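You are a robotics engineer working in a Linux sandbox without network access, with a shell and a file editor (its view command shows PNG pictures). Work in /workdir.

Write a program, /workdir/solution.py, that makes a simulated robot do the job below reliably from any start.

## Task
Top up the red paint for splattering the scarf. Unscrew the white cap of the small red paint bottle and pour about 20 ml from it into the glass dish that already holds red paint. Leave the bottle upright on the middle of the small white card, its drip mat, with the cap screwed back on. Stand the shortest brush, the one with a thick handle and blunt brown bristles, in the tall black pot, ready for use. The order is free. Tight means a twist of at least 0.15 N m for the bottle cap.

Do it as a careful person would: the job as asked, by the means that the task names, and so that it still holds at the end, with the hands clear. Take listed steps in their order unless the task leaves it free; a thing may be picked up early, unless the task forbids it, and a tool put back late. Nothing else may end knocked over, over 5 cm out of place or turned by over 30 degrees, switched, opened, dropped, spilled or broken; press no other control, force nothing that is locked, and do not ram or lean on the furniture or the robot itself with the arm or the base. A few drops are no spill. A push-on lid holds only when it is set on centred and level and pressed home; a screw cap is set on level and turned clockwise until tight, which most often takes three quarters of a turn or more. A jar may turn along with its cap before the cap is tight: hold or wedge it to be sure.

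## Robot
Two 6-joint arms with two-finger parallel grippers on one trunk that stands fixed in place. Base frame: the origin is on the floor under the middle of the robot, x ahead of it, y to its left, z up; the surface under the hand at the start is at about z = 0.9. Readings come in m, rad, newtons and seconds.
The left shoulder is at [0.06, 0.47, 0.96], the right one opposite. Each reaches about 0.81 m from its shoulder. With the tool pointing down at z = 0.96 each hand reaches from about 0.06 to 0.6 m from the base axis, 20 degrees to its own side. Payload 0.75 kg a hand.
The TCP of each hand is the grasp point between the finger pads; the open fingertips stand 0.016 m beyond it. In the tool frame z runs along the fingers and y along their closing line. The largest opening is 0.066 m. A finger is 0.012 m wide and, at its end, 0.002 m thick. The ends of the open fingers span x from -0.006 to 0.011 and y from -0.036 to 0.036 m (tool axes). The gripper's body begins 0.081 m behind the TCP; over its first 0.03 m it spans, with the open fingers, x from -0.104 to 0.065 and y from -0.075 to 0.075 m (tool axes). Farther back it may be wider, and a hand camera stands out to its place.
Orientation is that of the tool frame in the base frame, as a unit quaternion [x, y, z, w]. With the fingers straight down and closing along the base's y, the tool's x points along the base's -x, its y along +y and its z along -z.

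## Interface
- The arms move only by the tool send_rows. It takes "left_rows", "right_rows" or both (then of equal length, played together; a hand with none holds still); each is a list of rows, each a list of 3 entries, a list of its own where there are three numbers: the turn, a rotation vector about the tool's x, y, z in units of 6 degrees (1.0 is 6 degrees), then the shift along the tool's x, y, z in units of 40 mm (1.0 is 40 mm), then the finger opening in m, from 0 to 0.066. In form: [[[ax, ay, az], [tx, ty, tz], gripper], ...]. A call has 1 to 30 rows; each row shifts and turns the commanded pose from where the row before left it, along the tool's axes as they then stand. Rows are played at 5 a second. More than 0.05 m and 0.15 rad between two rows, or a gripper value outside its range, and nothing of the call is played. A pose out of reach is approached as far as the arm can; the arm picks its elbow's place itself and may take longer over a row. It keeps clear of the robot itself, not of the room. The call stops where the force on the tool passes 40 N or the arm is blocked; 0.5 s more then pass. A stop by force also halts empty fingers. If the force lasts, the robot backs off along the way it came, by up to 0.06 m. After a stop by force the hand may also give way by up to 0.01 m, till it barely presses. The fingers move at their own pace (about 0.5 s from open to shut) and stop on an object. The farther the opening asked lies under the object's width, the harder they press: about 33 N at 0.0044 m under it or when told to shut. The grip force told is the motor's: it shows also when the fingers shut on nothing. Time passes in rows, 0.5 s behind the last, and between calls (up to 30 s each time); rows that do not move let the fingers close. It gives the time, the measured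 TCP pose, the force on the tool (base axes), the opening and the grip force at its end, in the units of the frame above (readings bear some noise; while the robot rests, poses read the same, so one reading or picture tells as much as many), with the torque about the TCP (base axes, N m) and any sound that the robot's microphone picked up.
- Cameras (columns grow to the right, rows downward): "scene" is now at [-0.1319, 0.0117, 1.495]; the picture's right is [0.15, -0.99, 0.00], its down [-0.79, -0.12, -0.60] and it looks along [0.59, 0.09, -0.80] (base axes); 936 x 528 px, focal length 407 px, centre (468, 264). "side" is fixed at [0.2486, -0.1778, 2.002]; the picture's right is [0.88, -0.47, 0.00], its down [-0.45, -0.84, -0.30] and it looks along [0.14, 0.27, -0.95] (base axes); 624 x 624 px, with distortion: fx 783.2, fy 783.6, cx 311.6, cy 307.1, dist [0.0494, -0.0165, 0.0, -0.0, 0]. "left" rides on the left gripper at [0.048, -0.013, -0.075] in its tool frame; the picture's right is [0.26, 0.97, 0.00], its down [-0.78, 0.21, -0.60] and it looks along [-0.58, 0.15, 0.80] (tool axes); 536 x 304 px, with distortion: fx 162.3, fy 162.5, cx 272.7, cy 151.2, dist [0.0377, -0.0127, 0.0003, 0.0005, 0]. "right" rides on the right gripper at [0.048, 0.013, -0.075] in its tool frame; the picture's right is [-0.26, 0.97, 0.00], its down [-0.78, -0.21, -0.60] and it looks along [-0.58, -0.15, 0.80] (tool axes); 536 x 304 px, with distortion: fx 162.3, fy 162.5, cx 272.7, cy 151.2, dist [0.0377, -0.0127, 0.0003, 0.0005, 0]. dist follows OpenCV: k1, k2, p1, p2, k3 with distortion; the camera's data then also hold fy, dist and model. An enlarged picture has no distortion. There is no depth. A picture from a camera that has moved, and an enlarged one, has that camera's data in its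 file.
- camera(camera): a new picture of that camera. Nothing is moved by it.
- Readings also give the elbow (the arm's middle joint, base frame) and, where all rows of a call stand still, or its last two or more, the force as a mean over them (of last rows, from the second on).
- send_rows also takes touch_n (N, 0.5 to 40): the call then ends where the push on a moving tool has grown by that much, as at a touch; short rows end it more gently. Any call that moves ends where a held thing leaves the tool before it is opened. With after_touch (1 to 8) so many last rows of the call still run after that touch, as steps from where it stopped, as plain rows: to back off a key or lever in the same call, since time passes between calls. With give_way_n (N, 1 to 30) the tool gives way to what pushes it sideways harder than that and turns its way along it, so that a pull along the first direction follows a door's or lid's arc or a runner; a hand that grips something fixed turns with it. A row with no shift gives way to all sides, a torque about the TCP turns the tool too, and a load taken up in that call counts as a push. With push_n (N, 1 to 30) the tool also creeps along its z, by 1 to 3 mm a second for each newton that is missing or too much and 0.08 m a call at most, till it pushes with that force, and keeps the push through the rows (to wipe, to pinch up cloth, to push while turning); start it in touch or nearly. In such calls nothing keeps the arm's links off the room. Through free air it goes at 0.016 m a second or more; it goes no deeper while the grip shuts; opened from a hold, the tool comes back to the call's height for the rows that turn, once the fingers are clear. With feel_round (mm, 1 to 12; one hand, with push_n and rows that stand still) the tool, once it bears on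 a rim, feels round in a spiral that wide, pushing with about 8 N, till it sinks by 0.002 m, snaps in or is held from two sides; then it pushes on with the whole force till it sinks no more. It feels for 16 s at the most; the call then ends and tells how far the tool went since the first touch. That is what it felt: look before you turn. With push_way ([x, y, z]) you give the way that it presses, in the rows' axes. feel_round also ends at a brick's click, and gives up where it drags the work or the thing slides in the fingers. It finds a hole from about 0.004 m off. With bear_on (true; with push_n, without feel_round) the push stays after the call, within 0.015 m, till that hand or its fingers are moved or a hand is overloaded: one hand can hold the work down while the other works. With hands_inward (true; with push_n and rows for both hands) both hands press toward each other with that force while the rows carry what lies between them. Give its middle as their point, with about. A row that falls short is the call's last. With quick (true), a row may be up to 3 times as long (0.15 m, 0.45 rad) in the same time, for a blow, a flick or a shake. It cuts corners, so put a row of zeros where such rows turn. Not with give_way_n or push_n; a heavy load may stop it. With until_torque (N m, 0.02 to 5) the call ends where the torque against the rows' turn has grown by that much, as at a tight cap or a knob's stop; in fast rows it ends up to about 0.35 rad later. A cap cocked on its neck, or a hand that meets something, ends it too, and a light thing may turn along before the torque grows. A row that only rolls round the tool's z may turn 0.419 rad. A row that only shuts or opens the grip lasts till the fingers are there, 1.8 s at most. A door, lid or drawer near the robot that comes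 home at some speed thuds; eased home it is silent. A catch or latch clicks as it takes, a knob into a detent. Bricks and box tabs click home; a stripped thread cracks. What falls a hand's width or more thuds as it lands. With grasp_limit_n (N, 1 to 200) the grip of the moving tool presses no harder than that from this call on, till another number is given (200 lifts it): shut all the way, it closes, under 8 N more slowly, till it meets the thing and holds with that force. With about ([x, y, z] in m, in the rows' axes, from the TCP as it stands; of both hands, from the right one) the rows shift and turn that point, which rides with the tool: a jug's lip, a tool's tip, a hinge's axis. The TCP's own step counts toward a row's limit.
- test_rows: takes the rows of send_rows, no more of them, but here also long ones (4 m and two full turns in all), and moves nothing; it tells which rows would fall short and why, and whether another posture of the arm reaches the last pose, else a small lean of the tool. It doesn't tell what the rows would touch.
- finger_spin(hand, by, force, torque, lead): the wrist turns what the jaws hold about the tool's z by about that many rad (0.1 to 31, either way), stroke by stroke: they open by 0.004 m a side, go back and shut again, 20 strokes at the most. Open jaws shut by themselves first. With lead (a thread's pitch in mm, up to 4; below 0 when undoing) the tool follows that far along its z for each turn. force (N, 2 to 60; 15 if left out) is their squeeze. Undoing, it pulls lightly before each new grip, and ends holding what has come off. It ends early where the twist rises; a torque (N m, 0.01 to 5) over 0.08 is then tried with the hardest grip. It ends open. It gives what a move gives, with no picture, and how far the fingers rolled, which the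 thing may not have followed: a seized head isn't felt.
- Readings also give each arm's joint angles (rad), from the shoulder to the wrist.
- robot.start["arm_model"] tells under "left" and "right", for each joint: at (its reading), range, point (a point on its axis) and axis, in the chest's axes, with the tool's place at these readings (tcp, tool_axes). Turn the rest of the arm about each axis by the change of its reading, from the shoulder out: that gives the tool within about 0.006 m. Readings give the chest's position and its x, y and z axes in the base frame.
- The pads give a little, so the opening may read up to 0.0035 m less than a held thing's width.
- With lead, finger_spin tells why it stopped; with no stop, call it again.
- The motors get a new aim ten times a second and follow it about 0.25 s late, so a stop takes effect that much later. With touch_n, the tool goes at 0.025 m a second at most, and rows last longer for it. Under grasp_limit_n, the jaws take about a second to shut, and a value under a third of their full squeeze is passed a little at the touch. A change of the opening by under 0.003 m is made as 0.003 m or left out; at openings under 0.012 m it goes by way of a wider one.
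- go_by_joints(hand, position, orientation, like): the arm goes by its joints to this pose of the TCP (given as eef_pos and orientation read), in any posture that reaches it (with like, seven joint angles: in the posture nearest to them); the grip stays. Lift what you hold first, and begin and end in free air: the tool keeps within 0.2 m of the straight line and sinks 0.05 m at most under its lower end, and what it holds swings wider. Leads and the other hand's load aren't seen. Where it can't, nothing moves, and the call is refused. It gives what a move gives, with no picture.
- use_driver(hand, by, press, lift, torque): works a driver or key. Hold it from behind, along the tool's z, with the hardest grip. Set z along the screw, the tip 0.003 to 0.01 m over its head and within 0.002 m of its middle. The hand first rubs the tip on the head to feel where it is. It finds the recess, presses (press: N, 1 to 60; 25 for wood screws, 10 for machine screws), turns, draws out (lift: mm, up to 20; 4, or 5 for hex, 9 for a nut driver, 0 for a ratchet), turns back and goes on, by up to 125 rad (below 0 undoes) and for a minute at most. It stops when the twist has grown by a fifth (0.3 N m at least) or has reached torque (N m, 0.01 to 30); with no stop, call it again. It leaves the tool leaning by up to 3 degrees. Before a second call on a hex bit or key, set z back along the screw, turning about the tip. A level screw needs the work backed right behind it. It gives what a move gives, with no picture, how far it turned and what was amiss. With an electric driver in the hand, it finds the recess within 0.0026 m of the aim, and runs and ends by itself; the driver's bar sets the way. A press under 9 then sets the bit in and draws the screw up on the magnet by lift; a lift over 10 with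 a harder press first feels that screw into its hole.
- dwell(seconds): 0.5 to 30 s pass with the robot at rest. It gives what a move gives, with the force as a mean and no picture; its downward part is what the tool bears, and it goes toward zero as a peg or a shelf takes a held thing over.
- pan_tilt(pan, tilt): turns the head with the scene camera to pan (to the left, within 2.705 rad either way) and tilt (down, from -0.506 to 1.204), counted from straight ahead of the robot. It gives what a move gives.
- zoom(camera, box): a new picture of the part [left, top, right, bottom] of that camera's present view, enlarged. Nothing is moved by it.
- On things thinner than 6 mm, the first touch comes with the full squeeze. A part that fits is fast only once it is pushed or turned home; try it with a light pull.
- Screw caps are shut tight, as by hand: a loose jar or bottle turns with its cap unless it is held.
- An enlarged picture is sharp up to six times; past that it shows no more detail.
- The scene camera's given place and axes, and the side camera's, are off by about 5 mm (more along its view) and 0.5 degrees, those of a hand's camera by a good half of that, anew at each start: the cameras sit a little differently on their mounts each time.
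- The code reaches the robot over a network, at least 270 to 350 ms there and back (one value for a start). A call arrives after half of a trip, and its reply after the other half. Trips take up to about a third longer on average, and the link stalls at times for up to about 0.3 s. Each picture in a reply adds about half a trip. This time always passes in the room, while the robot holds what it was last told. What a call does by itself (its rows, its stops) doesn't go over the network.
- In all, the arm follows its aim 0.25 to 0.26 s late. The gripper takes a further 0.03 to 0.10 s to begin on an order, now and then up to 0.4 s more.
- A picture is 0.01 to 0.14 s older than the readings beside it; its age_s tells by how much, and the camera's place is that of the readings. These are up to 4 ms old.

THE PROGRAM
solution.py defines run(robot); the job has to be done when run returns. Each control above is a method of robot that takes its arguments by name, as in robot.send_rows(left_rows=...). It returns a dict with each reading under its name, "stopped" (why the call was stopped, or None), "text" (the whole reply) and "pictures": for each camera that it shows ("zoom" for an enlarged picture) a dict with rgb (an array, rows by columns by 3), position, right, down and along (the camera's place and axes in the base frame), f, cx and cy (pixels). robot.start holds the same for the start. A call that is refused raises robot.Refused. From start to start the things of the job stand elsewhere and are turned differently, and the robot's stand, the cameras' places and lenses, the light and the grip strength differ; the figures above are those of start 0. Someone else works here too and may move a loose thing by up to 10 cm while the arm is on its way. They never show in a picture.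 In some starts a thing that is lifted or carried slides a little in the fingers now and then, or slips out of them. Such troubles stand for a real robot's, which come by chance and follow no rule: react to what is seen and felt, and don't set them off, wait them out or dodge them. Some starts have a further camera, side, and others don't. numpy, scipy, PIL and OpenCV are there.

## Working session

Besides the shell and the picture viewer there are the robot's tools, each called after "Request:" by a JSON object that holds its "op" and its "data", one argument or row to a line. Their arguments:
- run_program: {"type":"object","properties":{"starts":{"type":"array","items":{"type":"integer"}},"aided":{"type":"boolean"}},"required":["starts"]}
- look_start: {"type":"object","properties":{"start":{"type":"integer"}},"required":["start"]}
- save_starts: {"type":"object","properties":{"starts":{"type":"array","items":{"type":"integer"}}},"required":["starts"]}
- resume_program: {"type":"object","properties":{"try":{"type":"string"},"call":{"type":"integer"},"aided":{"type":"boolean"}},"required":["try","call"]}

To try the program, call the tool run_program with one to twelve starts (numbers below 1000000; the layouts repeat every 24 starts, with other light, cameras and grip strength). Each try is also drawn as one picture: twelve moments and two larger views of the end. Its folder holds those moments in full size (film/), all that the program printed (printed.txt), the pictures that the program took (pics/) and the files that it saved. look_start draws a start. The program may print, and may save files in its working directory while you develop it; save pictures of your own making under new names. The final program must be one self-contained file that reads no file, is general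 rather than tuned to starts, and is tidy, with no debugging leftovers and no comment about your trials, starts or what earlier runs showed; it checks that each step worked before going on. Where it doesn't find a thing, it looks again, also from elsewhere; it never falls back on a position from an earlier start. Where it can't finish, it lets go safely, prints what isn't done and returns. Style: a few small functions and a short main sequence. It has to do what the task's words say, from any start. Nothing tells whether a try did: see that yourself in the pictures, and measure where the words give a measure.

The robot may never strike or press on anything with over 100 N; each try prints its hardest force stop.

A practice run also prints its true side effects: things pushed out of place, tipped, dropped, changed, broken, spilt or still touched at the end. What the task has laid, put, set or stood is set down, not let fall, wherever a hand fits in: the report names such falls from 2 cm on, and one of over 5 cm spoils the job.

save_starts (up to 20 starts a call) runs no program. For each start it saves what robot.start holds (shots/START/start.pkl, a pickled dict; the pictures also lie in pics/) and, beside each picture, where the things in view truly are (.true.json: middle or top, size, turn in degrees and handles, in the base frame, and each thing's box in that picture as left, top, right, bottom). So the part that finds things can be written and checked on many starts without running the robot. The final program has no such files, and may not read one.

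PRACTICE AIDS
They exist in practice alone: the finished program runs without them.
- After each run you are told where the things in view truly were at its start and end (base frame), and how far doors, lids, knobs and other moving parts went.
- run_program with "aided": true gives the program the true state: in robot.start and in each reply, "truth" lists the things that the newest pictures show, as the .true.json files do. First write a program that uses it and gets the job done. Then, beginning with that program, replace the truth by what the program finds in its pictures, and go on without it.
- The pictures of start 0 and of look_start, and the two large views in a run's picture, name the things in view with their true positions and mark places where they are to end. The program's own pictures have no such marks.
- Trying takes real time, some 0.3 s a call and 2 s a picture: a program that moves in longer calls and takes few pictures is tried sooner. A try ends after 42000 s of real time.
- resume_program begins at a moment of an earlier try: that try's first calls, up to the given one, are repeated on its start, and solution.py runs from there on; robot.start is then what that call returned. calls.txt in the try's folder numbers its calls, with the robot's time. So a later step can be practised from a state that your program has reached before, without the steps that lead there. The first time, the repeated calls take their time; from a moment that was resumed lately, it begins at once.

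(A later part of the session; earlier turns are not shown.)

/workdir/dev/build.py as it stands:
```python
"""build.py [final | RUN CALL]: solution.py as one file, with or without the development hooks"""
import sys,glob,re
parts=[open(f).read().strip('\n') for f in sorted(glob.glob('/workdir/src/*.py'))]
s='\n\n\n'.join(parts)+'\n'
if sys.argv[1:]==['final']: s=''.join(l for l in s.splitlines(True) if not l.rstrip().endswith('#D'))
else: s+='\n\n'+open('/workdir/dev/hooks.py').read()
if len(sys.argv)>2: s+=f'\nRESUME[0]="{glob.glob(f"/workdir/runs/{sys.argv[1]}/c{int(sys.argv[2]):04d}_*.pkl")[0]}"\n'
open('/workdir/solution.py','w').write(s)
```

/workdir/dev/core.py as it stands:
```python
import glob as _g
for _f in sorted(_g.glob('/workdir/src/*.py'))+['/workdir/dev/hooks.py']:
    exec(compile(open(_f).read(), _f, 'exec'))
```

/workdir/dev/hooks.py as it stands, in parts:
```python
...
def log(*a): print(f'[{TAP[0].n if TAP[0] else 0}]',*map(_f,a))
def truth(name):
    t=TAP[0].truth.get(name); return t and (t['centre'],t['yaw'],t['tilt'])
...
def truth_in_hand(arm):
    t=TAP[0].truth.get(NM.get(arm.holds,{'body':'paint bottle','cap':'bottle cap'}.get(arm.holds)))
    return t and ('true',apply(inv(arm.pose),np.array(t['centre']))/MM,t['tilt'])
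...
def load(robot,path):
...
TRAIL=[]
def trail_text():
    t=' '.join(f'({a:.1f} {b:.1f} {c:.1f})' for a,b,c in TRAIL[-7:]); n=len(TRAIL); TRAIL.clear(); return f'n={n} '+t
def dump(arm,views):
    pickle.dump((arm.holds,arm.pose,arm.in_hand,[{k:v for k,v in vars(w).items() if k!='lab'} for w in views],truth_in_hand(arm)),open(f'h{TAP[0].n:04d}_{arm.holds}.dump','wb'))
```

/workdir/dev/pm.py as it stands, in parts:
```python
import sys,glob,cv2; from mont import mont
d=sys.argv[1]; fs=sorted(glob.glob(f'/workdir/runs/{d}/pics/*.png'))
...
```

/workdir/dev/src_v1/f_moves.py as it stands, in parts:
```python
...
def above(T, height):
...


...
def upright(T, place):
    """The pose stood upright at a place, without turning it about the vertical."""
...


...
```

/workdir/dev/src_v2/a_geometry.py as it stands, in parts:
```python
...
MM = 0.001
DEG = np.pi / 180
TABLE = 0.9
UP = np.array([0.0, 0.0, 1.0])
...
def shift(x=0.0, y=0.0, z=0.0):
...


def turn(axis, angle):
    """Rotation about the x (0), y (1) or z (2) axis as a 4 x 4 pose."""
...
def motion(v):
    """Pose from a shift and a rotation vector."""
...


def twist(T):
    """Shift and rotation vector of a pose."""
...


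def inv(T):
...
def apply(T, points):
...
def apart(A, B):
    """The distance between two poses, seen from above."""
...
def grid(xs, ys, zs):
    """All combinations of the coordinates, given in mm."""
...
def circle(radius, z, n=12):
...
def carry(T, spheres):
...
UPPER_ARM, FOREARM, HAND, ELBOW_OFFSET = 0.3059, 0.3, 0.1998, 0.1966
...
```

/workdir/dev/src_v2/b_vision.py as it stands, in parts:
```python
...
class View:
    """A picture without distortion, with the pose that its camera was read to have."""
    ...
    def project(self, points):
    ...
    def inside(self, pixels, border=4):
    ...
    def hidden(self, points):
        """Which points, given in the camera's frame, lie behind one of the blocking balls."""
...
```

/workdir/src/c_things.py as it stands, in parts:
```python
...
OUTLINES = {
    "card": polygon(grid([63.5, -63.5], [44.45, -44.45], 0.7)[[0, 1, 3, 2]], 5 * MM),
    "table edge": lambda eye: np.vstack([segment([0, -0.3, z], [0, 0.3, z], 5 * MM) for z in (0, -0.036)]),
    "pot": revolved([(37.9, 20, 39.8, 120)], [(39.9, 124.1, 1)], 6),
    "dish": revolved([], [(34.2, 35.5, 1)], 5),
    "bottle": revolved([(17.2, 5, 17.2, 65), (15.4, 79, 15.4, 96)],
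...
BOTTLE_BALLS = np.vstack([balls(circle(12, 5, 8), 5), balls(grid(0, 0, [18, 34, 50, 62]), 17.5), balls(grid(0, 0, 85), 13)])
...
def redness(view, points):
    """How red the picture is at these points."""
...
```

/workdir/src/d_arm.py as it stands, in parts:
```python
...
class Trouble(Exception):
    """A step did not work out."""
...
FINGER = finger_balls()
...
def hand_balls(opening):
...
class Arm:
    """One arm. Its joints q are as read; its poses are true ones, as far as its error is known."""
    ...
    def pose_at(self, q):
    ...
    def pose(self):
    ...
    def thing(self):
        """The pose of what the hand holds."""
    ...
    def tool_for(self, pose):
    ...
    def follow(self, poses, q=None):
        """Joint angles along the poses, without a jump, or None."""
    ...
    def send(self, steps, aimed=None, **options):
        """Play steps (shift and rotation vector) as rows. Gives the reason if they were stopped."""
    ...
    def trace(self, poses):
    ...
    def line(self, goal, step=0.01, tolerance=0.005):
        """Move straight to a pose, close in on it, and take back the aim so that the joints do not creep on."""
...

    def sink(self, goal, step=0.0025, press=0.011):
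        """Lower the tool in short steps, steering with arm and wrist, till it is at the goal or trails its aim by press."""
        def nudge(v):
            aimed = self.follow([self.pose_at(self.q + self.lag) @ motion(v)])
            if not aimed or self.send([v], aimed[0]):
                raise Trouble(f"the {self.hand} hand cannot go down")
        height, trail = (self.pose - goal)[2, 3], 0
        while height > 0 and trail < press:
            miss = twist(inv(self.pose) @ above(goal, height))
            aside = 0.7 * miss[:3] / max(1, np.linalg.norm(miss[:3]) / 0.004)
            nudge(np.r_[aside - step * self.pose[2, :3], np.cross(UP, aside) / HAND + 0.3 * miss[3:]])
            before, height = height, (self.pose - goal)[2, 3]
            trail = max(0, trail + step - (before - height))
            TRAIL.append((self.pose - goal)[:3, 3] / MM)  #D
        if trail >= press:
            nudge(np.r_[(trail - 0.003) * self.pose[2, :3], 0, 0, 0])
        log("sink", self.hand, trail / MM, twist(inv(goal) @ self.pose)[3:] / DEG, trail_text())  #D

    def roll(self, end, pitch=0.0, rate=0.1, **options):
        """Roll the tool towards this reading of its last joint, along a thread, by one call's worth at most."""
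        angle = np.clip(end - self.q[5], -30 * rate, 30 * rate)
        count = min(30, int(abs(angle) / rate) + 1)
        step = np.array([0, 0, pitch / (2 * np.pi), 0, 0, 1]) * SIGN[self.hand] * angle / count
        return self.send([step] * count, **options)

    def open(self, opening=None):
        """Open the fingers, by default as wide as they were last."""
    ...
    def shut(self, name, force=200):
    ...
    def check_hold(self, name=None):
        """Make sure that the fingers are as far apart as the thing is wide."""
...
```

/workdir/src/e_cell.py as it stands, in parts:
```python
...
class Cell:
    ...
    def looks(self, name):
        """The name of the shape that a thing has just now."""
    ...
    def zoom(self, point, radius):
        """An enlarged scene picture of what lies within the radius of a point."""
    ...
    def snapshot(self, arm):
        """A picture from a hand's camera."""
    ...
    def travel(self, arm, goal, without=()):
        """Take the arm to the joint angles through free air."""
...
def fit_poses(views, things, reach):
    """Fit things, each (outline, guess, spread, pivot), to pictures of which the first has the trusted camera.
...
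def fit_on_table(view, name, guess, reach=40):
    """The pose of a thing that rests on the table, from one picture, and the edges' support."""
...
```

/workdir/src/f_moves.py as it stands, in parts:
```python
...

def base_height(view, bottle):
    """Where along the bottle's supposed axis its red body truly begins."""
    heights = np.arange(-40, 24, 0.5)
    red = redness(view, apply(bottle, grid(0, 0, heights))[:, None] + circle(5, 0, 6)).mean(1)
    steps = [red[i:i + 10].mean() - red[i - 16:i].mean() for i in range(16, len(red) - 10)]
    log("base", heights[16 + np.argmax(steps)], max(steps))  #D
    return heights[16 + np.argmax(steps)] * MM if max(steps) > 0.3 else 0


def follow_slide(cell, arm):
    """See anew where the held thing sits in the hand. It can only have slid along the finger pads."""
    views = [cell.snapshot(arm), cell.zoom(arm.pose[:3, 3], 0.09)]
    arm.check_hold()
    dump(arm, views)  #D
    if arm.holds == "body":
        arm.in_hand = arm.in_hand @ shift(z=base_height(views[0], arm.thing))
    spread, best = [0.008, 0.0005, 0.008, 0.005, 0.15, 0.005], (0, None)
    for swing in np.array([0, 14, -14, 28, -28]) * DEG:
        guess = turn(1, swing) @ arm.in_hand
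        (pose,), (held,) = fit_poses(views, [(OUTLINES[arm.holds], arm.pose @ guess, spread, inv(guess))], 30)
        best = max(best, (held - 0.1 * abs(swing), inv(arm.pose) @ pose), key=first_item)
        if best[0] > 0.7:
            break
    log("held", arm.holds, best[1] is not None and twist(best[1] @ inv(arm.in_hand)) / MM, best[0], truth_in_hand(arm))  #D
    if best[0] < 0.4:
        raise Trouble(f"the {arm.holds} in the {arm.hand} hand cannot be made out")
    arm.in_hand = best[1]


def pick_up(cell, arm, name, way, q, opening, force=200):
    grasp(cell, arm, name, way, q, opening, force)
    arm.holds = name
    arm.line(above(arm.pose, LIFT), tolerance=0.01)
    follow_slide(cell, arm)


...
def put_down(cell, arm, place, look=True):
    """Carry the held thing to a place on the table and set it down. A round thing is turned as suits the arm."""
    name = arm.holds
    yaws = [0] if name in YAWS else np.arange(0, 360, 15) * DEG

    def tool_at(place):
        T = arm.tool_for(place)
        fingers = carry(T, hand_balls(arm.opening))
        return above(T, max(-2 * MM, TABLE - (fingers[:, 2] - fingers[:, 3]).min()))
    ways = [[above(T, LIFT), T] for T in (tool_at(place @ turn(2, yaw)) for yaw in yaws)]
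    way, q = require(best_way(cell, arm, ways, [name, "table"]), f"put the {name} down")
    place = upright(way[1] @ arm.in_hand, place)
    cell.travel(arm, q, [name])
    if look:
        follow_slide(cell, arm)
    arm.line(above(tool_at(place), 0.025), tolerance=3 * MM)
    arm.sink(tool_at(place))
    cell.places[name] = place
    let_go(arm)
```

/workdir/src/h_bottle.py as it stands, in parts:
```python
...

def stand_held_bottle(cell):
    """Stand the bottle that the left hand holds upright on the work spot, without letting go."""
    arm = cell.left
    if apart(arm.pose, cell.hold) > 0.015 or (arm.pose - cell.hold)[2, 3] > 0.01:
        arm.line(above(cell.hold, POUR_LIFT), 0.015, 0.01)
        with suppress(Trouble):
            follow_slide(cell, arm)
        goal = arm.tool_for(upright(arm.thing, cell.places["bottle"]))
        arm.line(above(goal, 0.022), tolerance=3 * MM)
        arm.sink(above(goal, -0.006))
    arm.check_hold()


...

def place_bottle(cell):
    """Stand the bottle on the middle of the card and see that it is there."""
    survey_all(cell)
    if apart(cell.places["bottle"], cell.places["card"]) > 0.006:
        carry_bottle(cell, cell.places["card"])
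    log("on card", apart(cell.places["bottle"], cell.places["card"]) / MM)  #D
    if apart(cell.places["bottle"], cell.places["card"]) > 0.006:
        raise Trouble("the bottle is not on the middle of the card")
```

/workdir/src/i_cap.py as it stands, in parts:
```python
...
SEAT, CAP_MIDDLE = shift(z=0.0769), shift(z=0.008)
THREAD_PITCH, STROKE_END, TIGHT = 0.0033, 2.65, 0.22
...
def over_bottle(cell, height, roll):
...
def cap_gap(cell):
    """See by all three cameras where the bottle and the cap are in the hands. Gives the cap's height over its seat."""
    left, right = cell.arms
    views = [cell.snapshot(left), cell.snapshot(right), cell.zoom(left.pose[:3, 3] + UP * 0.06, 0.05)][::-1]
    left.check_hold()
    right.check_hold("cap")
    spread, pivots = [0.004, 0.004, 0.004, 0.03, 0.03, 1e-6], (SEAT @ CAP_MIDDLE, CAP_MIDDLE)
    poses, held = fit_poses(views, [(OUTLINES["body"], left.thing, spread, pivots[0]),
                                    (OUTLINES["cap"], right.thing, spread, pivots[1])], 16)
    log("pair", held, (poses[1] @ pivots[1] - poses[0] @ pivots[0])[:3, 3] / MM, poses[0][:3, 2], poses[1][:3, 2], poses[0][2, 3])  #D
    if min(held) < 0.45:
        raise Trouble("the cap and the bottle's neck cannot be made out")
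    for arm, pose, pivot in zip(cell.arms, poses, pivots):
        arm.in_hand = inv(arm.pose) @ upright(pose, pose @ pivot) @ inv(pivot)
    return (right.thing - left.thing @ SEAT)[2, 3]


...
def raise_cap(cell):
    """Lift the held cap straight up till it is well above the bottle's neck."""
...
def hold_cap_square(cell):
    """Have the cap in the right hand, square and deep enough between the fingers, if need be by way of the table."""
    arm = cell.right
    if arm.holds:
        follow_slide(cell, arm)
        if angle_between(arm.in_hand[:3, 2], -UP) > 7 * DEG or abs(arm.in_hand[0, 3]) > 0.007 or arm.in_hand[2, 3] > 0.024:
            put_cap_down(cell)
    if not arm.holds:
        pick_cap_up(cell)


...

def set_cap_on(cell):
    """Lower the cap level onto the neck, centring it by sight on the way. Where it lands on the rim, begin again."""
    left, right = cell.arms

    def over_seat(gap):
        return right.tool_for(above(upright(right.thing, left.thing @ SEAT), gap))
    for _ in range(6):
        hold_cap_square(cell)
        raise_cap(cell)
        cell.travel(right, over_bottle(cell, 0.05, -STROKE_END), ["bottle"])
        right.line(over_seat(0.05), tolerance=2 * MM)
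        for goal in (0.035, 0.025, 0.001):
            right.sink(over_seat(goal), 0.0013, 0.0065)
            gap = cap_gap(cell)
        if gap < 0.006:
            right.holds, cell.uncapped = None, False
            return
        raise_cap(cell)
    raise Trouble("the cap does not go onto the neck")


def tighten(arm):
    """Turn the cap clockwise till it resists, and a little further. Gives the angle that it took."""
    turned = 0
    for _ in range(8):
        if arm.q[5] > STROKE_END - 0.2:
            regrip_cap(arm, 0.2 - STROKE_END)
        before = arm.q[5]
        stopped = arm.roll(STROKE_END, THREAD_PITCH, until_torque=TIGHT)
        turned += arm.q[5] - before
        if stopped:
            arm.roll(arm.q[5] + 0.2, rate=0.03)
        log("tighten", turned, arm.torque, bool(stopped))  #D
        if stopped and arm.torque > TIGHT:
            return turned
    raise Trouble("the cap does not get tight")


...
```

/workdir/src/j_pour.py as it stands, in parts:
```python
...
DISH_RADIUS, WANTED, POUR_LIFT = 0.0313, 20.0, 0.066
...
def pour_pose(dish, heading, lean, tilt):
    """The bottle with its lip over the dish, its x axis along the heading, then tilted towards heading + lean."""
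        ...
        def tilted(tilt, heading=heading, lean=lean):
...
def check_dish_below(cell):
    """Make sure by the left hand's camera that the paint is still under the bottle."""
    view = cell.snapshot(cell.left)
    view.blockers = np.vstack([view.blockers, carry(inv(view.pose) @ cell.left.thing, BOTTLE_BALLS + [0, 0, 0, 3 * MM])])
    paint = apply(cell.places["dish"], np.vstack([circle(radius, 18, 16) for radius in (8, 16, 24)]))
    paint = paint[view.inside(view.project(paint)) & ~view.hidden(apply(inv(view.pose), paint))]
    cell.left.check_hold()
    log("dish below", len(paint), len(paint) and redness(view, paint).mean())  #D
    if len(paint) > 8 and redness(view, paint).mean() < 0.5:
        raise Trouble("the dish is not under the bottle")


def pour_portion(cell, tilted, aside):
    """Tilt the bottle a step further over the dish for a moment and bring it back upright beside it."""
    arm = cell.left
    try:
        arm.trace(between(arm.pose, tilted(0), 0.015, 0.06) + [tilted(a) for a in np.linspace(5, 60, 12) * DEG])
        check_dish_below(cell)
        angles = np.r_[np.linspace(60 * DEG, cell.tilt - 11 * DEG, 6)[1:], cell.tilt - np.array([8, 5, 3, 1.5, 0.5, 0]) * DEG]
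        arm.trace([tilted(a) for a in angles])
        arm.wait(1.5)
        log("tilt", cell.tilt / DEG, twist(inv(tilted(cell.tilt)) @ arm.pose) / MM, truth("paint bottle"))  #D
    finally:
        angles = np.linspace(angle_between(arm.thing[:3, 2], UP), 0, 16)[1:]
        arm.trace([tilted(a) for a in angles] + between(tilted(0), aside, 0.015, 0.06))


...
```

```bash
cd /workdir/dev && cat > t22.py <<'EOF'
from core import *
import glob
for run,call in (('025_start4',293),('025_start3',290),('025_start5',251)):
    cell=load(None,glob.glob(f'/workdir/runs/{run}/c{call:04d}*')[0])
    st=pickle.load(open(f'/workdir/shots/{run[-1]}/start.pkl','rb'))
    class R: start=st
    arm=cell.left
    view=View(st['pictures']['left']); mount=inv(Arm(R,'left').read)@view.read
    dish=cell.places['dish']; facing = turn(2, -np.arctan2(*arm.in_hand[2, 1::-1]))
    for heading,lean in ((0,30),(0,45),(-15,0),(0,-30),(-30,60),(15,-60)):
        out=[]
        for tilt in (0,15,30,40,50,60):
            T=arm.tool_for(pour_pose(dish,heading*DEG,lean*DEG,tilt*DEG)@facing)
            view.pose=T@mount
            view.blockers=np.vstack([carry(inv(mount),hand_balls(.032)[:2*len(FINGER)])+[0,0,0,2*MM],carry(inv(mount)@arm.in_hand,BOTTLE_BALLS+[0,0,0,3*MM])])
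            paint = apply(dish, np.vstack([circle(radius, 18, 16) for radius in (8, 16, 24)]))
            p=apply(inv(view.pose),paint)
            ok=view.inside(view.project(paint))&(p[:,2]>0)
            out.append((int(ok.sum()),int((ok&~view.hidden(p)).sum())))
        print(run,heading,lean,out)
EOF
python t22.py
```

```text
025_start4 0 30 [(0, 0), (39, 39), (48, 20), (48, 5), (48, 2), (48, 0)]
025_start4 0 45 [(0, 0), (42, 42), (48, 38), (48, 28), (48, 5), (48, 0)]
025_start4 -15 0 [(0, 0), (25, 25), (48, 16), (48, 0), (48, 0), (48, 0)]
025_start4 0 -30 [(0, 0), (3, 3), (48, 46), (48, 42), (48, 19), (48, 0)]
025_start4 -30 60 [(0, 0), (42, 42), (48, 48), (48, 46), (48, 8), (48, 0)]
025_start4 15 -60 [(0, 0), (0, 0), (48, 48), (48, 48), (48, 14), (48, 0)]
025_start3 0 30 [(0, 0), (38, 38), (48, 23), (48, 8), (48, 2), (48, 0)]
025_start3 0 45 [(0, 0), (41, 41), (48, 41), (48, 32), (48, 7), (48, 0)]
025_start3 -15 0 [(0, 0), (21, 21), (48, 16), (48, 0), (48, 0), (48, 0)]
025_start3 0 -30 [(0, 0), (3, 3), (48, 45), (48, 41), (48, 24), (48, 0)]
025_start3 -30 60 [(0, 0), (42, 42), (48, 48), (48, 48), (48, 9), (48, 0)]
025_start3 15 -60 [(0, 0), (0, 0), (48, 48), (48, 48), (48, 22), (48, 0)]
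025_start5 0 30 [(0, 0), (38, 38), (48, 18), (48, 8), (48, 3), (48, 0)]
025_start5 0 45 [(0, 0), (40, 40), (48, 41), (48, 36), (48, 11), (48, 0)]
025_start5 -15 0 [(0, 0), (24, 24), (48, 13), (48, 0), (48, 0), (48, 0)]
025_start5 0 -30 [(0, 0), (4, 4), (48, 43), (48, 40), (48, 21), (48, 0)]
025_start5 -30 60 [(0, 0), (42, 42), (48, 48), (48, 48), (48, 11), (48, 0)]
025_start5 15 -60 [(0, 0), (0, 0), (48, 48), (48, 48), (48, 19), (48, 0)]
```

```bash
cd /workdir && cp -r src dev/src_v3 && python - <<'EOF'
import re
def sub(f,a,b):
    s=open(f).read(); assert s.count(a)==1,(f,a,s.count(a)); open(f,'w').write(s.replace(a,b))
def between(f,a,b,new):
    s=open(f).read(); i=s.index(a); j=s.index(b,i); open(f,'w').write(s[:i]+new+s[j:])

between('src/d_arm.py','    def sink(self','    def roll(self','''    def sink(self, goal, step=0.0025, press=0.009):
        """Lower the tool in short steps, steering with arm and wrist, till it is at the goal or something holds it up.

        That shows in how far it trails its aim: by press near the goal, and by more where it is still high.
        """
        def nudge(v):
            aimed = self.follow([self.pose_at(self.q + self.lag) @ motion(v)])
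            if not aimed:
                raise Trouble(f"the {self.hand} hand cannot go down")
            return self.send([v], aimed[0])
        self.trace([above(self.pose, -3 * MM)])
        height, trail, stopped = (self.pose - goal)[2, 3], 0, None
        while height > 0 and trail < press + max(0, height - 0.008) and not stopped:
            miss = twist(inv(self.pose) @ above(goal, height))
            aside = 0.7 * miss[:3] / max(1, np.linalg.norm(miss[:3]) / 0.004)
            stopped = nudge(np.r_[aside - step * self.pose[2, :3], np.cross(UP, aside) / HAND + 0.3 * miss[3:]])
            before, height = height, (self.pose - goal)[2, 3]
            trail = max(0, trail + step - (before - height))
            TRAIL.append((self.pose - goal)[:3, 3] / MM)  #D
        if trail > 0.003 and not stopped:
            nudge(np.r_[(trail - 0.003) * self.pose[2, :3], 0, 0, 0])
        log("sink", self.hand, trail / MM, twist(inv(goal) @ self.pose)[3:] / DEG, trail_text())  #D

''')

between('src/f_moves.py','def base_height','def pick_up','''def follow_slide(cell, arm):
    """See anew where the held thing sits in the hand. It can only have slid along the finger pads."""
    views = [cell.snapshot(arm), cell.zoom(arm.pose[:3, 3], 0.09)]
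    arm.check_hold()
    dump(arm, views)  #D
    spread, best = [0.008, 0.0005, 0.008, 0.005, 0.15, 0.005], (0, None)
    for swing in np.array([0, 14, -14, 28, -28]) * DEG:
        guess = turn(1, swing) @ arm.in_hand
        (pose,), (held,) = fit_poses(views, [(OUTLINES[arm.holds], arm.pose @ guess, spread, inv(guess))], 30)
        best = max(best, (held - 0.1 * abs(swing), inv(arm.pose) @ pose), key=first_item)
        if best[0] > 0.7:
            break
    log("held", arm.holds, best[1] is not None and twist(best[1] @ inv(arm.in_hand)) / MM, best[0], truth_in_hand(arm))  #D
    if best[0] < 0.4:
        raise Trouble(f"the {arm.holds} in the {arm.hand} hand cannot be made out")
    arm.in_hand = best[1]


''')
sub('src/f_moves.py','''    arm.line(above(tool_at(place), 0.025), tolerance=3 * MM)
    arm.sink(tool_at(place))''','''    arm.line(above(tool_at(place), 0.022), tolerance=3 * MM)
    arm.sink(tool_at(place))''')

between('src/h_bottle.py','def stand_held_bottle','def place_bottle','''def follow_base(cell):
    """See by where its red begins how far the held bottle has slid along its axis."""
    arm, heights = cell.left, np.arange(-40, 24, 0.5)
    view = cell.snapshot(arm)
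    arm.check_hold()
    red = redness(view, apply(arm.thing, grid(0, 0, heights))[:, None] + circle(5, 0, 6)).mean(1)
    steps = [red[i:i + 10].mean() - red[i - 16:i].mean() for i in range(16, len(red) - 10)]
    log("base", heights[16 + np.argmax(steps)], max(steps), truth_in_hand(arm))  #D
    if max(steps) > 0.3:
        arm.in_hand = arm.in_hand @ shift(z=heights[16 + np.argmax(steps)] * MM)


def stand_held_bottle(cell):
    """Stand the bottle that the left hand holds where it was taken, without letting go."""
    arm = cell.left
    if apart(arm.pose, cell.hold) > 0.015 or (arm.pose - cell.hold)[2, 3] > 0.01:
        arm.line(above(cell.hold, POUR_LIFT), 0.015, 0.01)
        follow_base(cell)
        goal = above(cell.hold, TABLE - (cell.hold @ arm.in_hand)[2, 3])
        arm.line(above(goal, 0.018), tolerance=3 * MM)
        arm.sink(above(goal, -0.006))
    arm.check_hold()


def regrip_bottle(cell):
    """Stand the bottle down, see where it stands, and take it afresh at the first height."""
    arm = cell.left
    stand_held_bottle(cell)
    guess = upright(arm.thing, shift(*arm.thing[:2, 3], TABLE))
    level = shift(*(arm.pose - cell.hold)[:2, 3]) @ cell.hold
    arm.open()
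    place, held = fit_on_table(cell.zoom(guess[:3, 3] + UP * 0.07, 0.06), cell.looks("bottle"), guess)
    log("regrip", (place - guess)[:2, 3] / MM, held, truth("paint bottle"))  #D
    if held < 0.45 or apart(place, guess) > 0.015:
        raise Trouble("the bottle does not stand where it was put")
    arm.line(shift(*(place - guess)[:2, 3]) @ level, 0.004, 1.5 * MM)
    arm.shut("body")
    arm.holds, arm.in_hand = "body", inv(arm.pose) @ place
    cell.places["bottle"], cell.hold = place, shift(*(arm.pose - cell.hold)[:2, 3]) @ cell.hold


''')

sub('src/i_cap.py','''    for arm, pose, pivot in zip(cell.arms, poses, pivots):
        arm.in_hand = inv(arm.pose) @ upright(pose, pose @ pivot) @ inv(pivot)
''','''    left.in_hand = inv(left.pose) @ upright(poses[0], poses[0] @ pivots[0]) @ inv(pivots[0])
    right.in_hand = inv(right.pose) @ poses[1]
''')
between('src/i_cap.py','def set_cap_on','def tighten','''def lower_cap(cell):
    """Lower the cap level over the neck, centring it by sight, gently past the rim. Tells whether it got to the thread."""
    left, right = cell.arms

    def over_seat(gap):
        return right.tool_for(above(upright(right.thing, left.thing @ SEAT), gap))
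    cell.travel(right, over_bottle(cell, 0.05, -STROKE_END), ["bottle"])
    right.line(over_seat(0.05), tolerance=2 * MM)
    for gap, press in np.array([(34, 12), (25, 10), (11, 7), (2, 13)]) * MM:
        right.sink(over_seat(gap), 0.0013, press)
        if cap_gap(cell) > gap + 0.005:
            return False
    return True


def set_cap_on(cell):
    for _ in range(6):
        hold_cap_square(cell)
        raise_cap(cell)
        if lower_cap(cell):
            cell.right.holds, cell.uncapped = None, False
            return
        raise_cap(cell)
    raise Trouble("the cap does not go onto the neck")


''')
sub('src/j_pour.py','''[tilted(a) for a in np.linspace(5, 60, 12) * DEG])
        check_dish_below(cell)
        angles = np.r_[np.linspace(60 * DEG, cell.tilt - 11 * DEG, 6)[1:], cell.tilt''','''[tilted(a) for a in np.linspace(5, 25, 5) * DEG])
        check_dish_below(cell)
        angles = np.r_[np.linspace(25 * DEG, cell.tilt - 11 * DEG, 14)[1:], cell.tilt''')
sub('src/j_pour.py','        follow_slide(cell, arm)\n','        follow_base(cell)\n')
EOF
python dev/build.py 025_start4 293
```

```text
(no output)
```

```bash
cd /workdir && sed -i 's/-UP) > 7 \* DEG or abs(arm.in_hand\[0, 3\]) > 0.007/-UP) > 5 * DEG or abs(arm.in_hand[0, 3]) > 0.006/' src/i_cap.py && grep -n '5 \* DEG' src/i_cap.py && python dev/build.py 025_start4 293
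```

```text
128:        if angle_between(arm.in_hand[:3, 2], -UP) > 5 * DEG or abs(arm.in_hand[0, 3]) > 0.006 or arm.in_hand[2, 3] > 0.024:
```

Request:
{"op": "resume_program", "data": {
  "try": "025_start4",
  "call": 293,
  "aided": true
}}

```text
start 4: the program ran to its end; ended at 942 s after 217 calls; force stops 0; side effects: none; picture: runs/031_start4/film.png
truly, at the start (base frame, m): paint bottle middle [0.501, 0.1, 0.948], turned -90.0 degrees; red paint dish middle [0.571, 0.157, 0.918], turned -167.0 degrees; blank gift card middle [0.425, 0.11, 0.9], turned 0.0 degrees; stencil brush middle [0.327, -0.108, 0.907], turned 80.0 degrees; brush pot middle [0.478, -0.041, 0.962], turned -53.0 degrees; bottle cap middle [0.502, 0.1, 0.988], turned -90.0 degrees
truly, at the end (base frame, m): paint bottle middle [0.424, 0.112, 0.948], turned -85.0 degrees; red paint dish middle [0.571, 0.157, 0.918], turned -167.0 degrees; blank gift card middle [0.425, 0.11, 0.9], turned 0.0 degrees; stencil brush middle [0.489, -0.034, 0.979], turned 21.0 degrees; brush pot middle [0.478, -0.041, 0.962], turned -53.0 degrees
7] -108 0]
[379] line left [-0.443  0.709 -0.181]
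[383] held cap [ -1.5  -0.7  -2.3  -0.1 -13.5  -0. ] 0.9444 [true [-4.9  1.9  4.5] 0]
[385] line right [-0.3  1.5  0.2]
[391] line right [ 0.5  0.1 -1.8]
[397] sink right 0 [ 0.225 -0.917  0.009] n=5 (1.7 0.2 11.1) (1.2 -0.2 9.5) (-0.3 -0.5 4.8) (-0.4 -0.5 4.5) (0.4 0.5 -0.5)
[402] pair [0.6878 0.8462] [ 1.3  0.2 31.6] [-0.006  0.019  1.   ] [0.006 0.006 1.   ] 0.8999
[404] sink right 0 [-0.478 -0.447 -0.044] n=1 (1.1 -0.5 -0.5)
[409] pair [0.7363 0.8627] [ 0.1 -0.6 23.7] [-0.002  0.006  1.   ] [0.008 0.006 1.   ] 0.9001
[416] sink right 0.4832 [-0.187 -0.033 -0.132] n=6 (-0.6 -0.6 6.3) (-0.3 0.2 6.2) (-0.3 0.0 1.7) (-0.1 0.0 0.3) (-0.1 0.5 0.1) (-0.5 0.1 -1.8)
[421] pair [0.6492 0.8452] [ 0.  -0.3  8.7] [-0.016  0.009  1.   ] [-0.003 -0.002  1.   ] 0.9001
[422] sink right 0 [ 0.009  0.238 -0.05 ] n=0 
[427] pair [0.6108 0.8366] [-0.3 -0.4  2.7] [-0.     0.016  1.   ] [-0.028 -0.023  0.999] 0.8994
[428] tighten 2.992 0.06103 False
[429] send_rows STOPPED: stopped in row 19 (right hand): the torque grew by the amount asked; the commanded pose is now the measured one
[430] tighten 4.747 0.6269 True
[435] pair [0.6 0.7321] [-0.103  0.635  0.464] [0.025 0.021 0.999] [ 0.033 -0.004  0.999] 0.8998
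[438] line right [ 2.5 -0.2 -7.4]
== c0438_free_hands call 438 t 815.8
[443] line left [-2.1  0.   0.3]
== c0446_place_bottle call 446 t 851.3
[448] search card 0.998 [0.43  0.108]
[450] search table edge 0.9703 [ 0.245 -0.446]
[451] search pot 0.883 [ 0.484 -0.042]
[452] search dish 0.8689 [0.576 0.155]
[453] search bottle 0.596 [ 0.271 -0.058]
[458] look bottle [-0.3 -1.6 -0.   0.  -0.   0. ] 0.7835
[463] line left [0.521 0.502 0.826]
[465] look bottle [-0.249  0.081 -0.    -0.    -0.     0.   ] 0.6392
[472] line left [ 1.6  0.6 -1.1]
[473] grasp bottle left 0.0291 18.7
[475] line left [-0.2  0.8 -2.6]
[478] held bottle [-1.9 -1.2  0.5  3.  -8.9 -1.4] 0.9076 [true [19.  -5.  34.7] 1]
[482] held bottle [-0.1  0.1  0.4  1.3 -0.9 -0.6] 0.8162 [true [20.8 -1.9 35.5] 1]
[486] line left [-1.3 -0.2 -1.8]
[499] sink left 11.13 [-0.024 -0.116 -0.115] n=11 (-0.2 0.1 11.1) (0.0 0.0 9.8) (-0.5 -0.2 8.0) (0.3 0.2 5.3) (0.4 0.3 3.1) (0.7 -0.0 2.3) (1.1 -0.4 2.3)
[502] line left [-0.1  1.7 -6.2]
[506] search card 0.8603 [0.431 0.108]
[507] search table edge 0.9769 [ 0.245 -0.446]
[508] search pot 0.8969 [ 0.484 -0.042]
[509] search dish 0.82 [0.576 0.155]
[510] search bottle 0.7292 [0.431 0.11 ]
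[510] on card 2.206
The job is done.
```

```bash
cd /workdir && grep -v 'search\|^.*line ' runs/031_start4/printed.txt | cut -c1-260 | head -40
```

```text
== c0293_pour call 293 t None
[303] pour plan 0.014 0.03264 [ 0. 30.]
[307] level 0.8837 [[16.9 11.4] [26.8 9.458]]
[307] poured 0
[309] base 0.5 0.9339 [true [ -4.4   1.5 -11.3] 1]
[312] dish below 40 0.6942
[314] tilt 76 [-2.  -3.1 -4.8 13.7  0.7  0.7] [[0.523 0.127 0.972] -78 77]
[316] level 0.8605 [[16.9 11.4] [26.8 9.529]]
[316] poured -0.01505
[318] base 0 0.9248 [true [ -4.2   1.6 -10.8] 1]
[321] dish below 48 0.7335
[323] tilt 82 [-1.5 -3.1 -5.8  5.4  4.1 -3.8] [[0.523 0.127 0.974] -70 83]
[325] level 0.8837 [[17 11.07] [26.9 9.429]]
[325] poured 0.1795
[327] base 0 0.9305 [true [ -5.1   1.3 -10.4] 1]
[330] dish below 48 0.7032
[332] tilt 88 [ 0.7 -2.  -4.6  4.8  3.3 -1.9] [[0.522 0.127 0.977] -62 89]
[334] level 0.907 [[19.5 11.64] [26.8 9.468]]
[334] poured 7.964
[336] base 0 0.9282 [true [ -5.1   1.  -11. ] 1]
[339] dish below 42 0.6857
[341] tilt 92.61 [-0.  -3.8 -4.6  8.3  1.9  0.7] [[0.525 0.127 0.981] -57 93]
[343] level 0.907 [[22.2 12.44] [26.8 9.577]]
[343] poured 16.3
[345] base 0 0.9244 [true [ -4.7   0.8 -10.7] 1]
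[348] dish below 45 0.6609
[350] tilt 93.89 [-0.4 -2.8 -5.4 10.4 10.1  0.8] [[0.525 0.129 0.984] -55 96]
[352] level 0.9535 [[24.2 14.1]]
[352] poured 22.52
== c0352_close_bottle call 352 t 697.4
[357] base -2 0.8213 [true [ -5.6   2.5 -14.5] 3]
[375] sink left 9.9 [-0.061 -0.4   -0.077] n=11 (0.2 0.3 14.3) (0.7 0.5 11.5) (0.7 0.4 8.7) (0.9 0.5 7.4) (0.8 -0.4 6.3) (0.9 -0.5 6.4) (0.9 -0.6 6.4)
[377] regrip [-6.2 -0.2] 0.8947 [[0.271 -0.056 0.947] -108 0]
[383] held cap [ -1.5  -0.7  -2.3  -0.1 -13.5  -0. ] 0.9444 [true [-4.9  1.9  4.5] 0]
[397] sink right 0 [ 0.225 -0.917  0.009] n=5 (1.7 0.2 11.1) (1.2 -0.2 9.5) (-0.3 -0.5 4.8) (-0.4 -0.5 4.5) (0.4 0.5 -0.5)
[402] pair [0.6878 0.8462] [ 1.3  0.2 31.6] [-0.006  0.019  1.   ] [0.006 0.006 1.   ] 0.8999
[404] sink right 0 [-0.478 -0.447 -0.044] n=1 (1.1 -0.5 -0.5)
[409] pair [0.7363 0.8627] [ 0.1 -0.6 23.7] [-0.002  0.006  1.   ] [0.008 0.006 1.   ] 0.9001
[416] sink right 0.4832 [-0.187 -0.033 -0.132] n=6 (-0.6 -0.6 6.3) (-0.3 0.2 6.2) (-0.3 0.0 1.7) (-0.1 0.0 0.3) (-0.1 0.5 0.1) (-0.5 0.1 -1.8)
[421] pair [0.6492 0.8452] [ 0.  -0.3  8.7] [-0.016  0.009  1.   ] [-0.003 -0.002  1.   ] 0.9001
```

```bash
cd /workdir/dev && ls ../runs/031_start4/pics | head -30; python pm.py 031_start4 0:60 left 536
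```

```text
336_zoom.json
336_zoom.png
345_zoom.json
345_zoom.png
346_zoom.json
346_zoom.png
351_zoom.json
351_zoom.png
353_left.json
353_left.png
356_left.json
356_left.png
360_zoom.json
360_zoom.png
362_left.json
362_left.png
366_left.json
366_left.png
370_zoom.json
370_zoom.png
372_left.json
372_left.png
375_left.json
375_left.png
380_zoom.json
380_zoom.png
382_left.json
382_left.png
385_left.json
385_left.pngTraceback (most recent call last):
  File "/workdir/dev/pm.py", line 8, in <module>
    cv2.imwrite('/workdir/dev/m.png',mont(ims,max(1,1650//w),1,[f.split('/')[-1][:-4] for f in fs])); print(len(fs))
                                     ~~~~^^^^^^^^^^^^^^^^^^^^^^^^^^^^^^^^^^^^^^^^^^^^^^^^^^^^^^^^^^
  File "/workdir/dev/mont.py", line 8, in mont
    h=max(i.shape[0] for i in out); w=max(i.shape[1] for i in out)
ValueError: max() iterable argument is empty
```

View /workdir/dev/m.png

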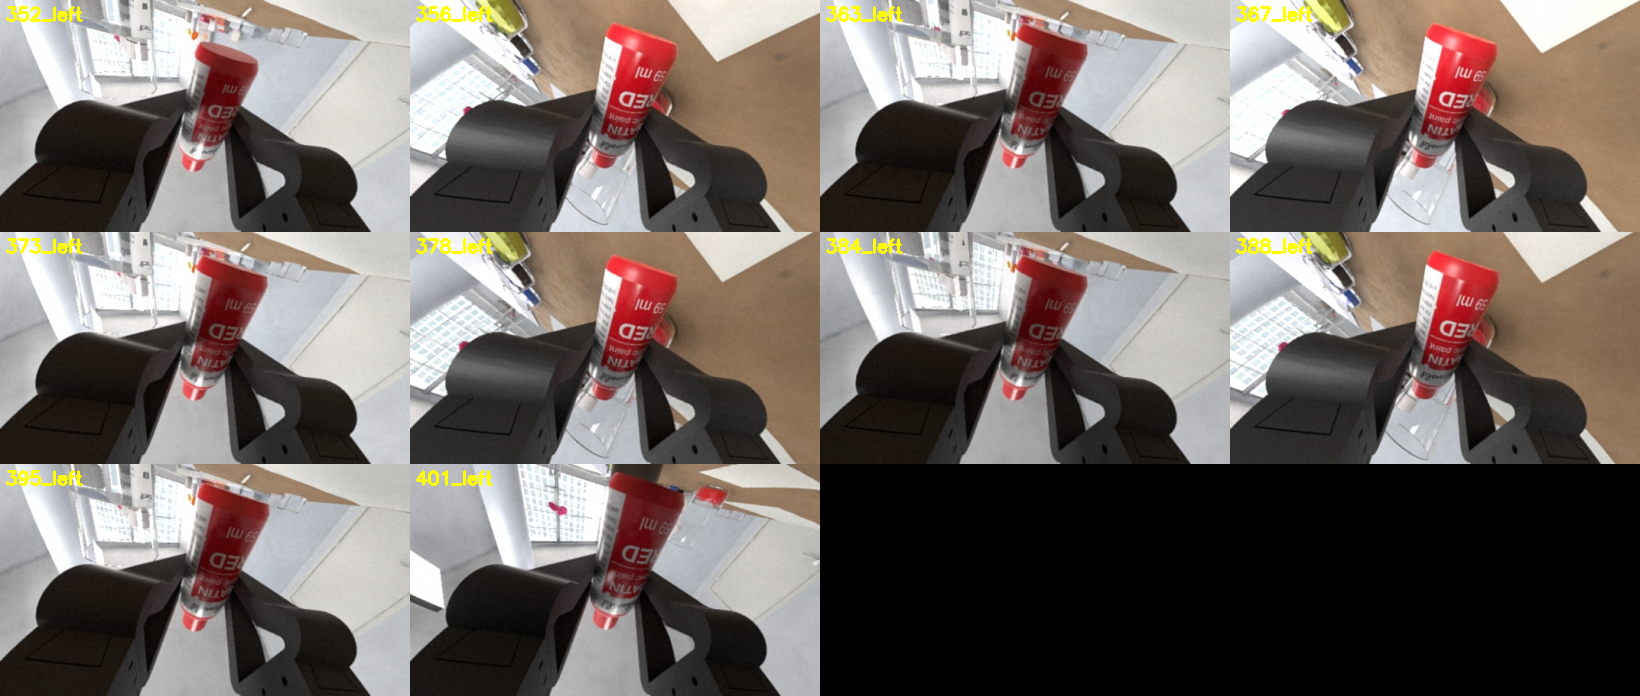

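```bash
cd /workdir/dev && python pm.py 031_start4 353:376 left 536
```

```text
6
```

View /workdir/dev/m.png

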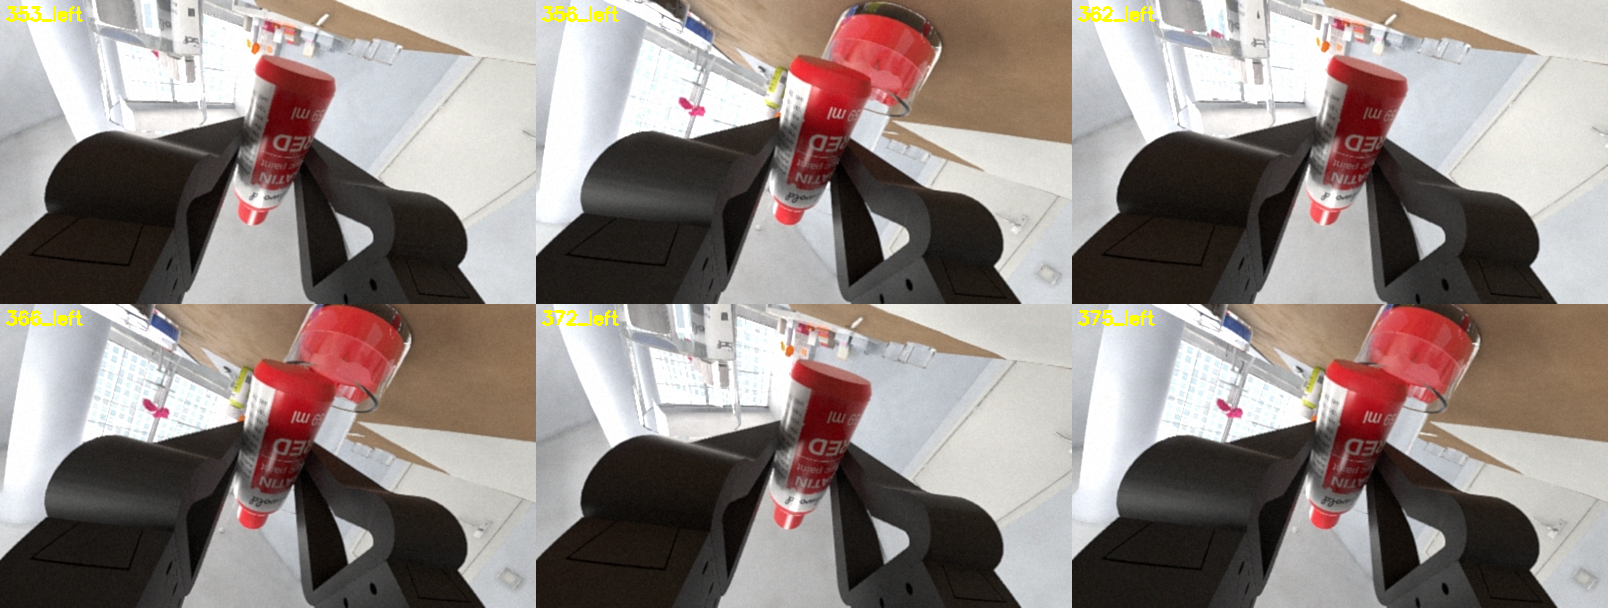

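```bash
cd /workdir && sed -i 's/redness(view, paint).mean() < 0.5:/redness(view, paint).mean() < 0.35:/' src/j_pour.py && sed -i 's/self.trace(\[above(self.pose, -3 \* MM)\])/self.trace([above(self.pose, -1.5 * MM)])/' src/d_arm.py && python dev/build.py && tail -3 solution.py
```

```text
    t=' '.join(f'({a:.1f} {b:.1f} {c:.1f})' for a,b,c in TRAIL[-7:]); n=len(TRAIL); TRAIL.clear(); return f'n={n} '+t
def dump(arm,views):
    pickle.dump((arm.holds,arm.pose,arm.in_hand,[{k:v for k,v in vars(w).items() if k!='lab'} for w in views],truth_in_hand(arm)),open(f'h{TAP[0].n:04d}_{arm.holds}.dump','wb'))
```

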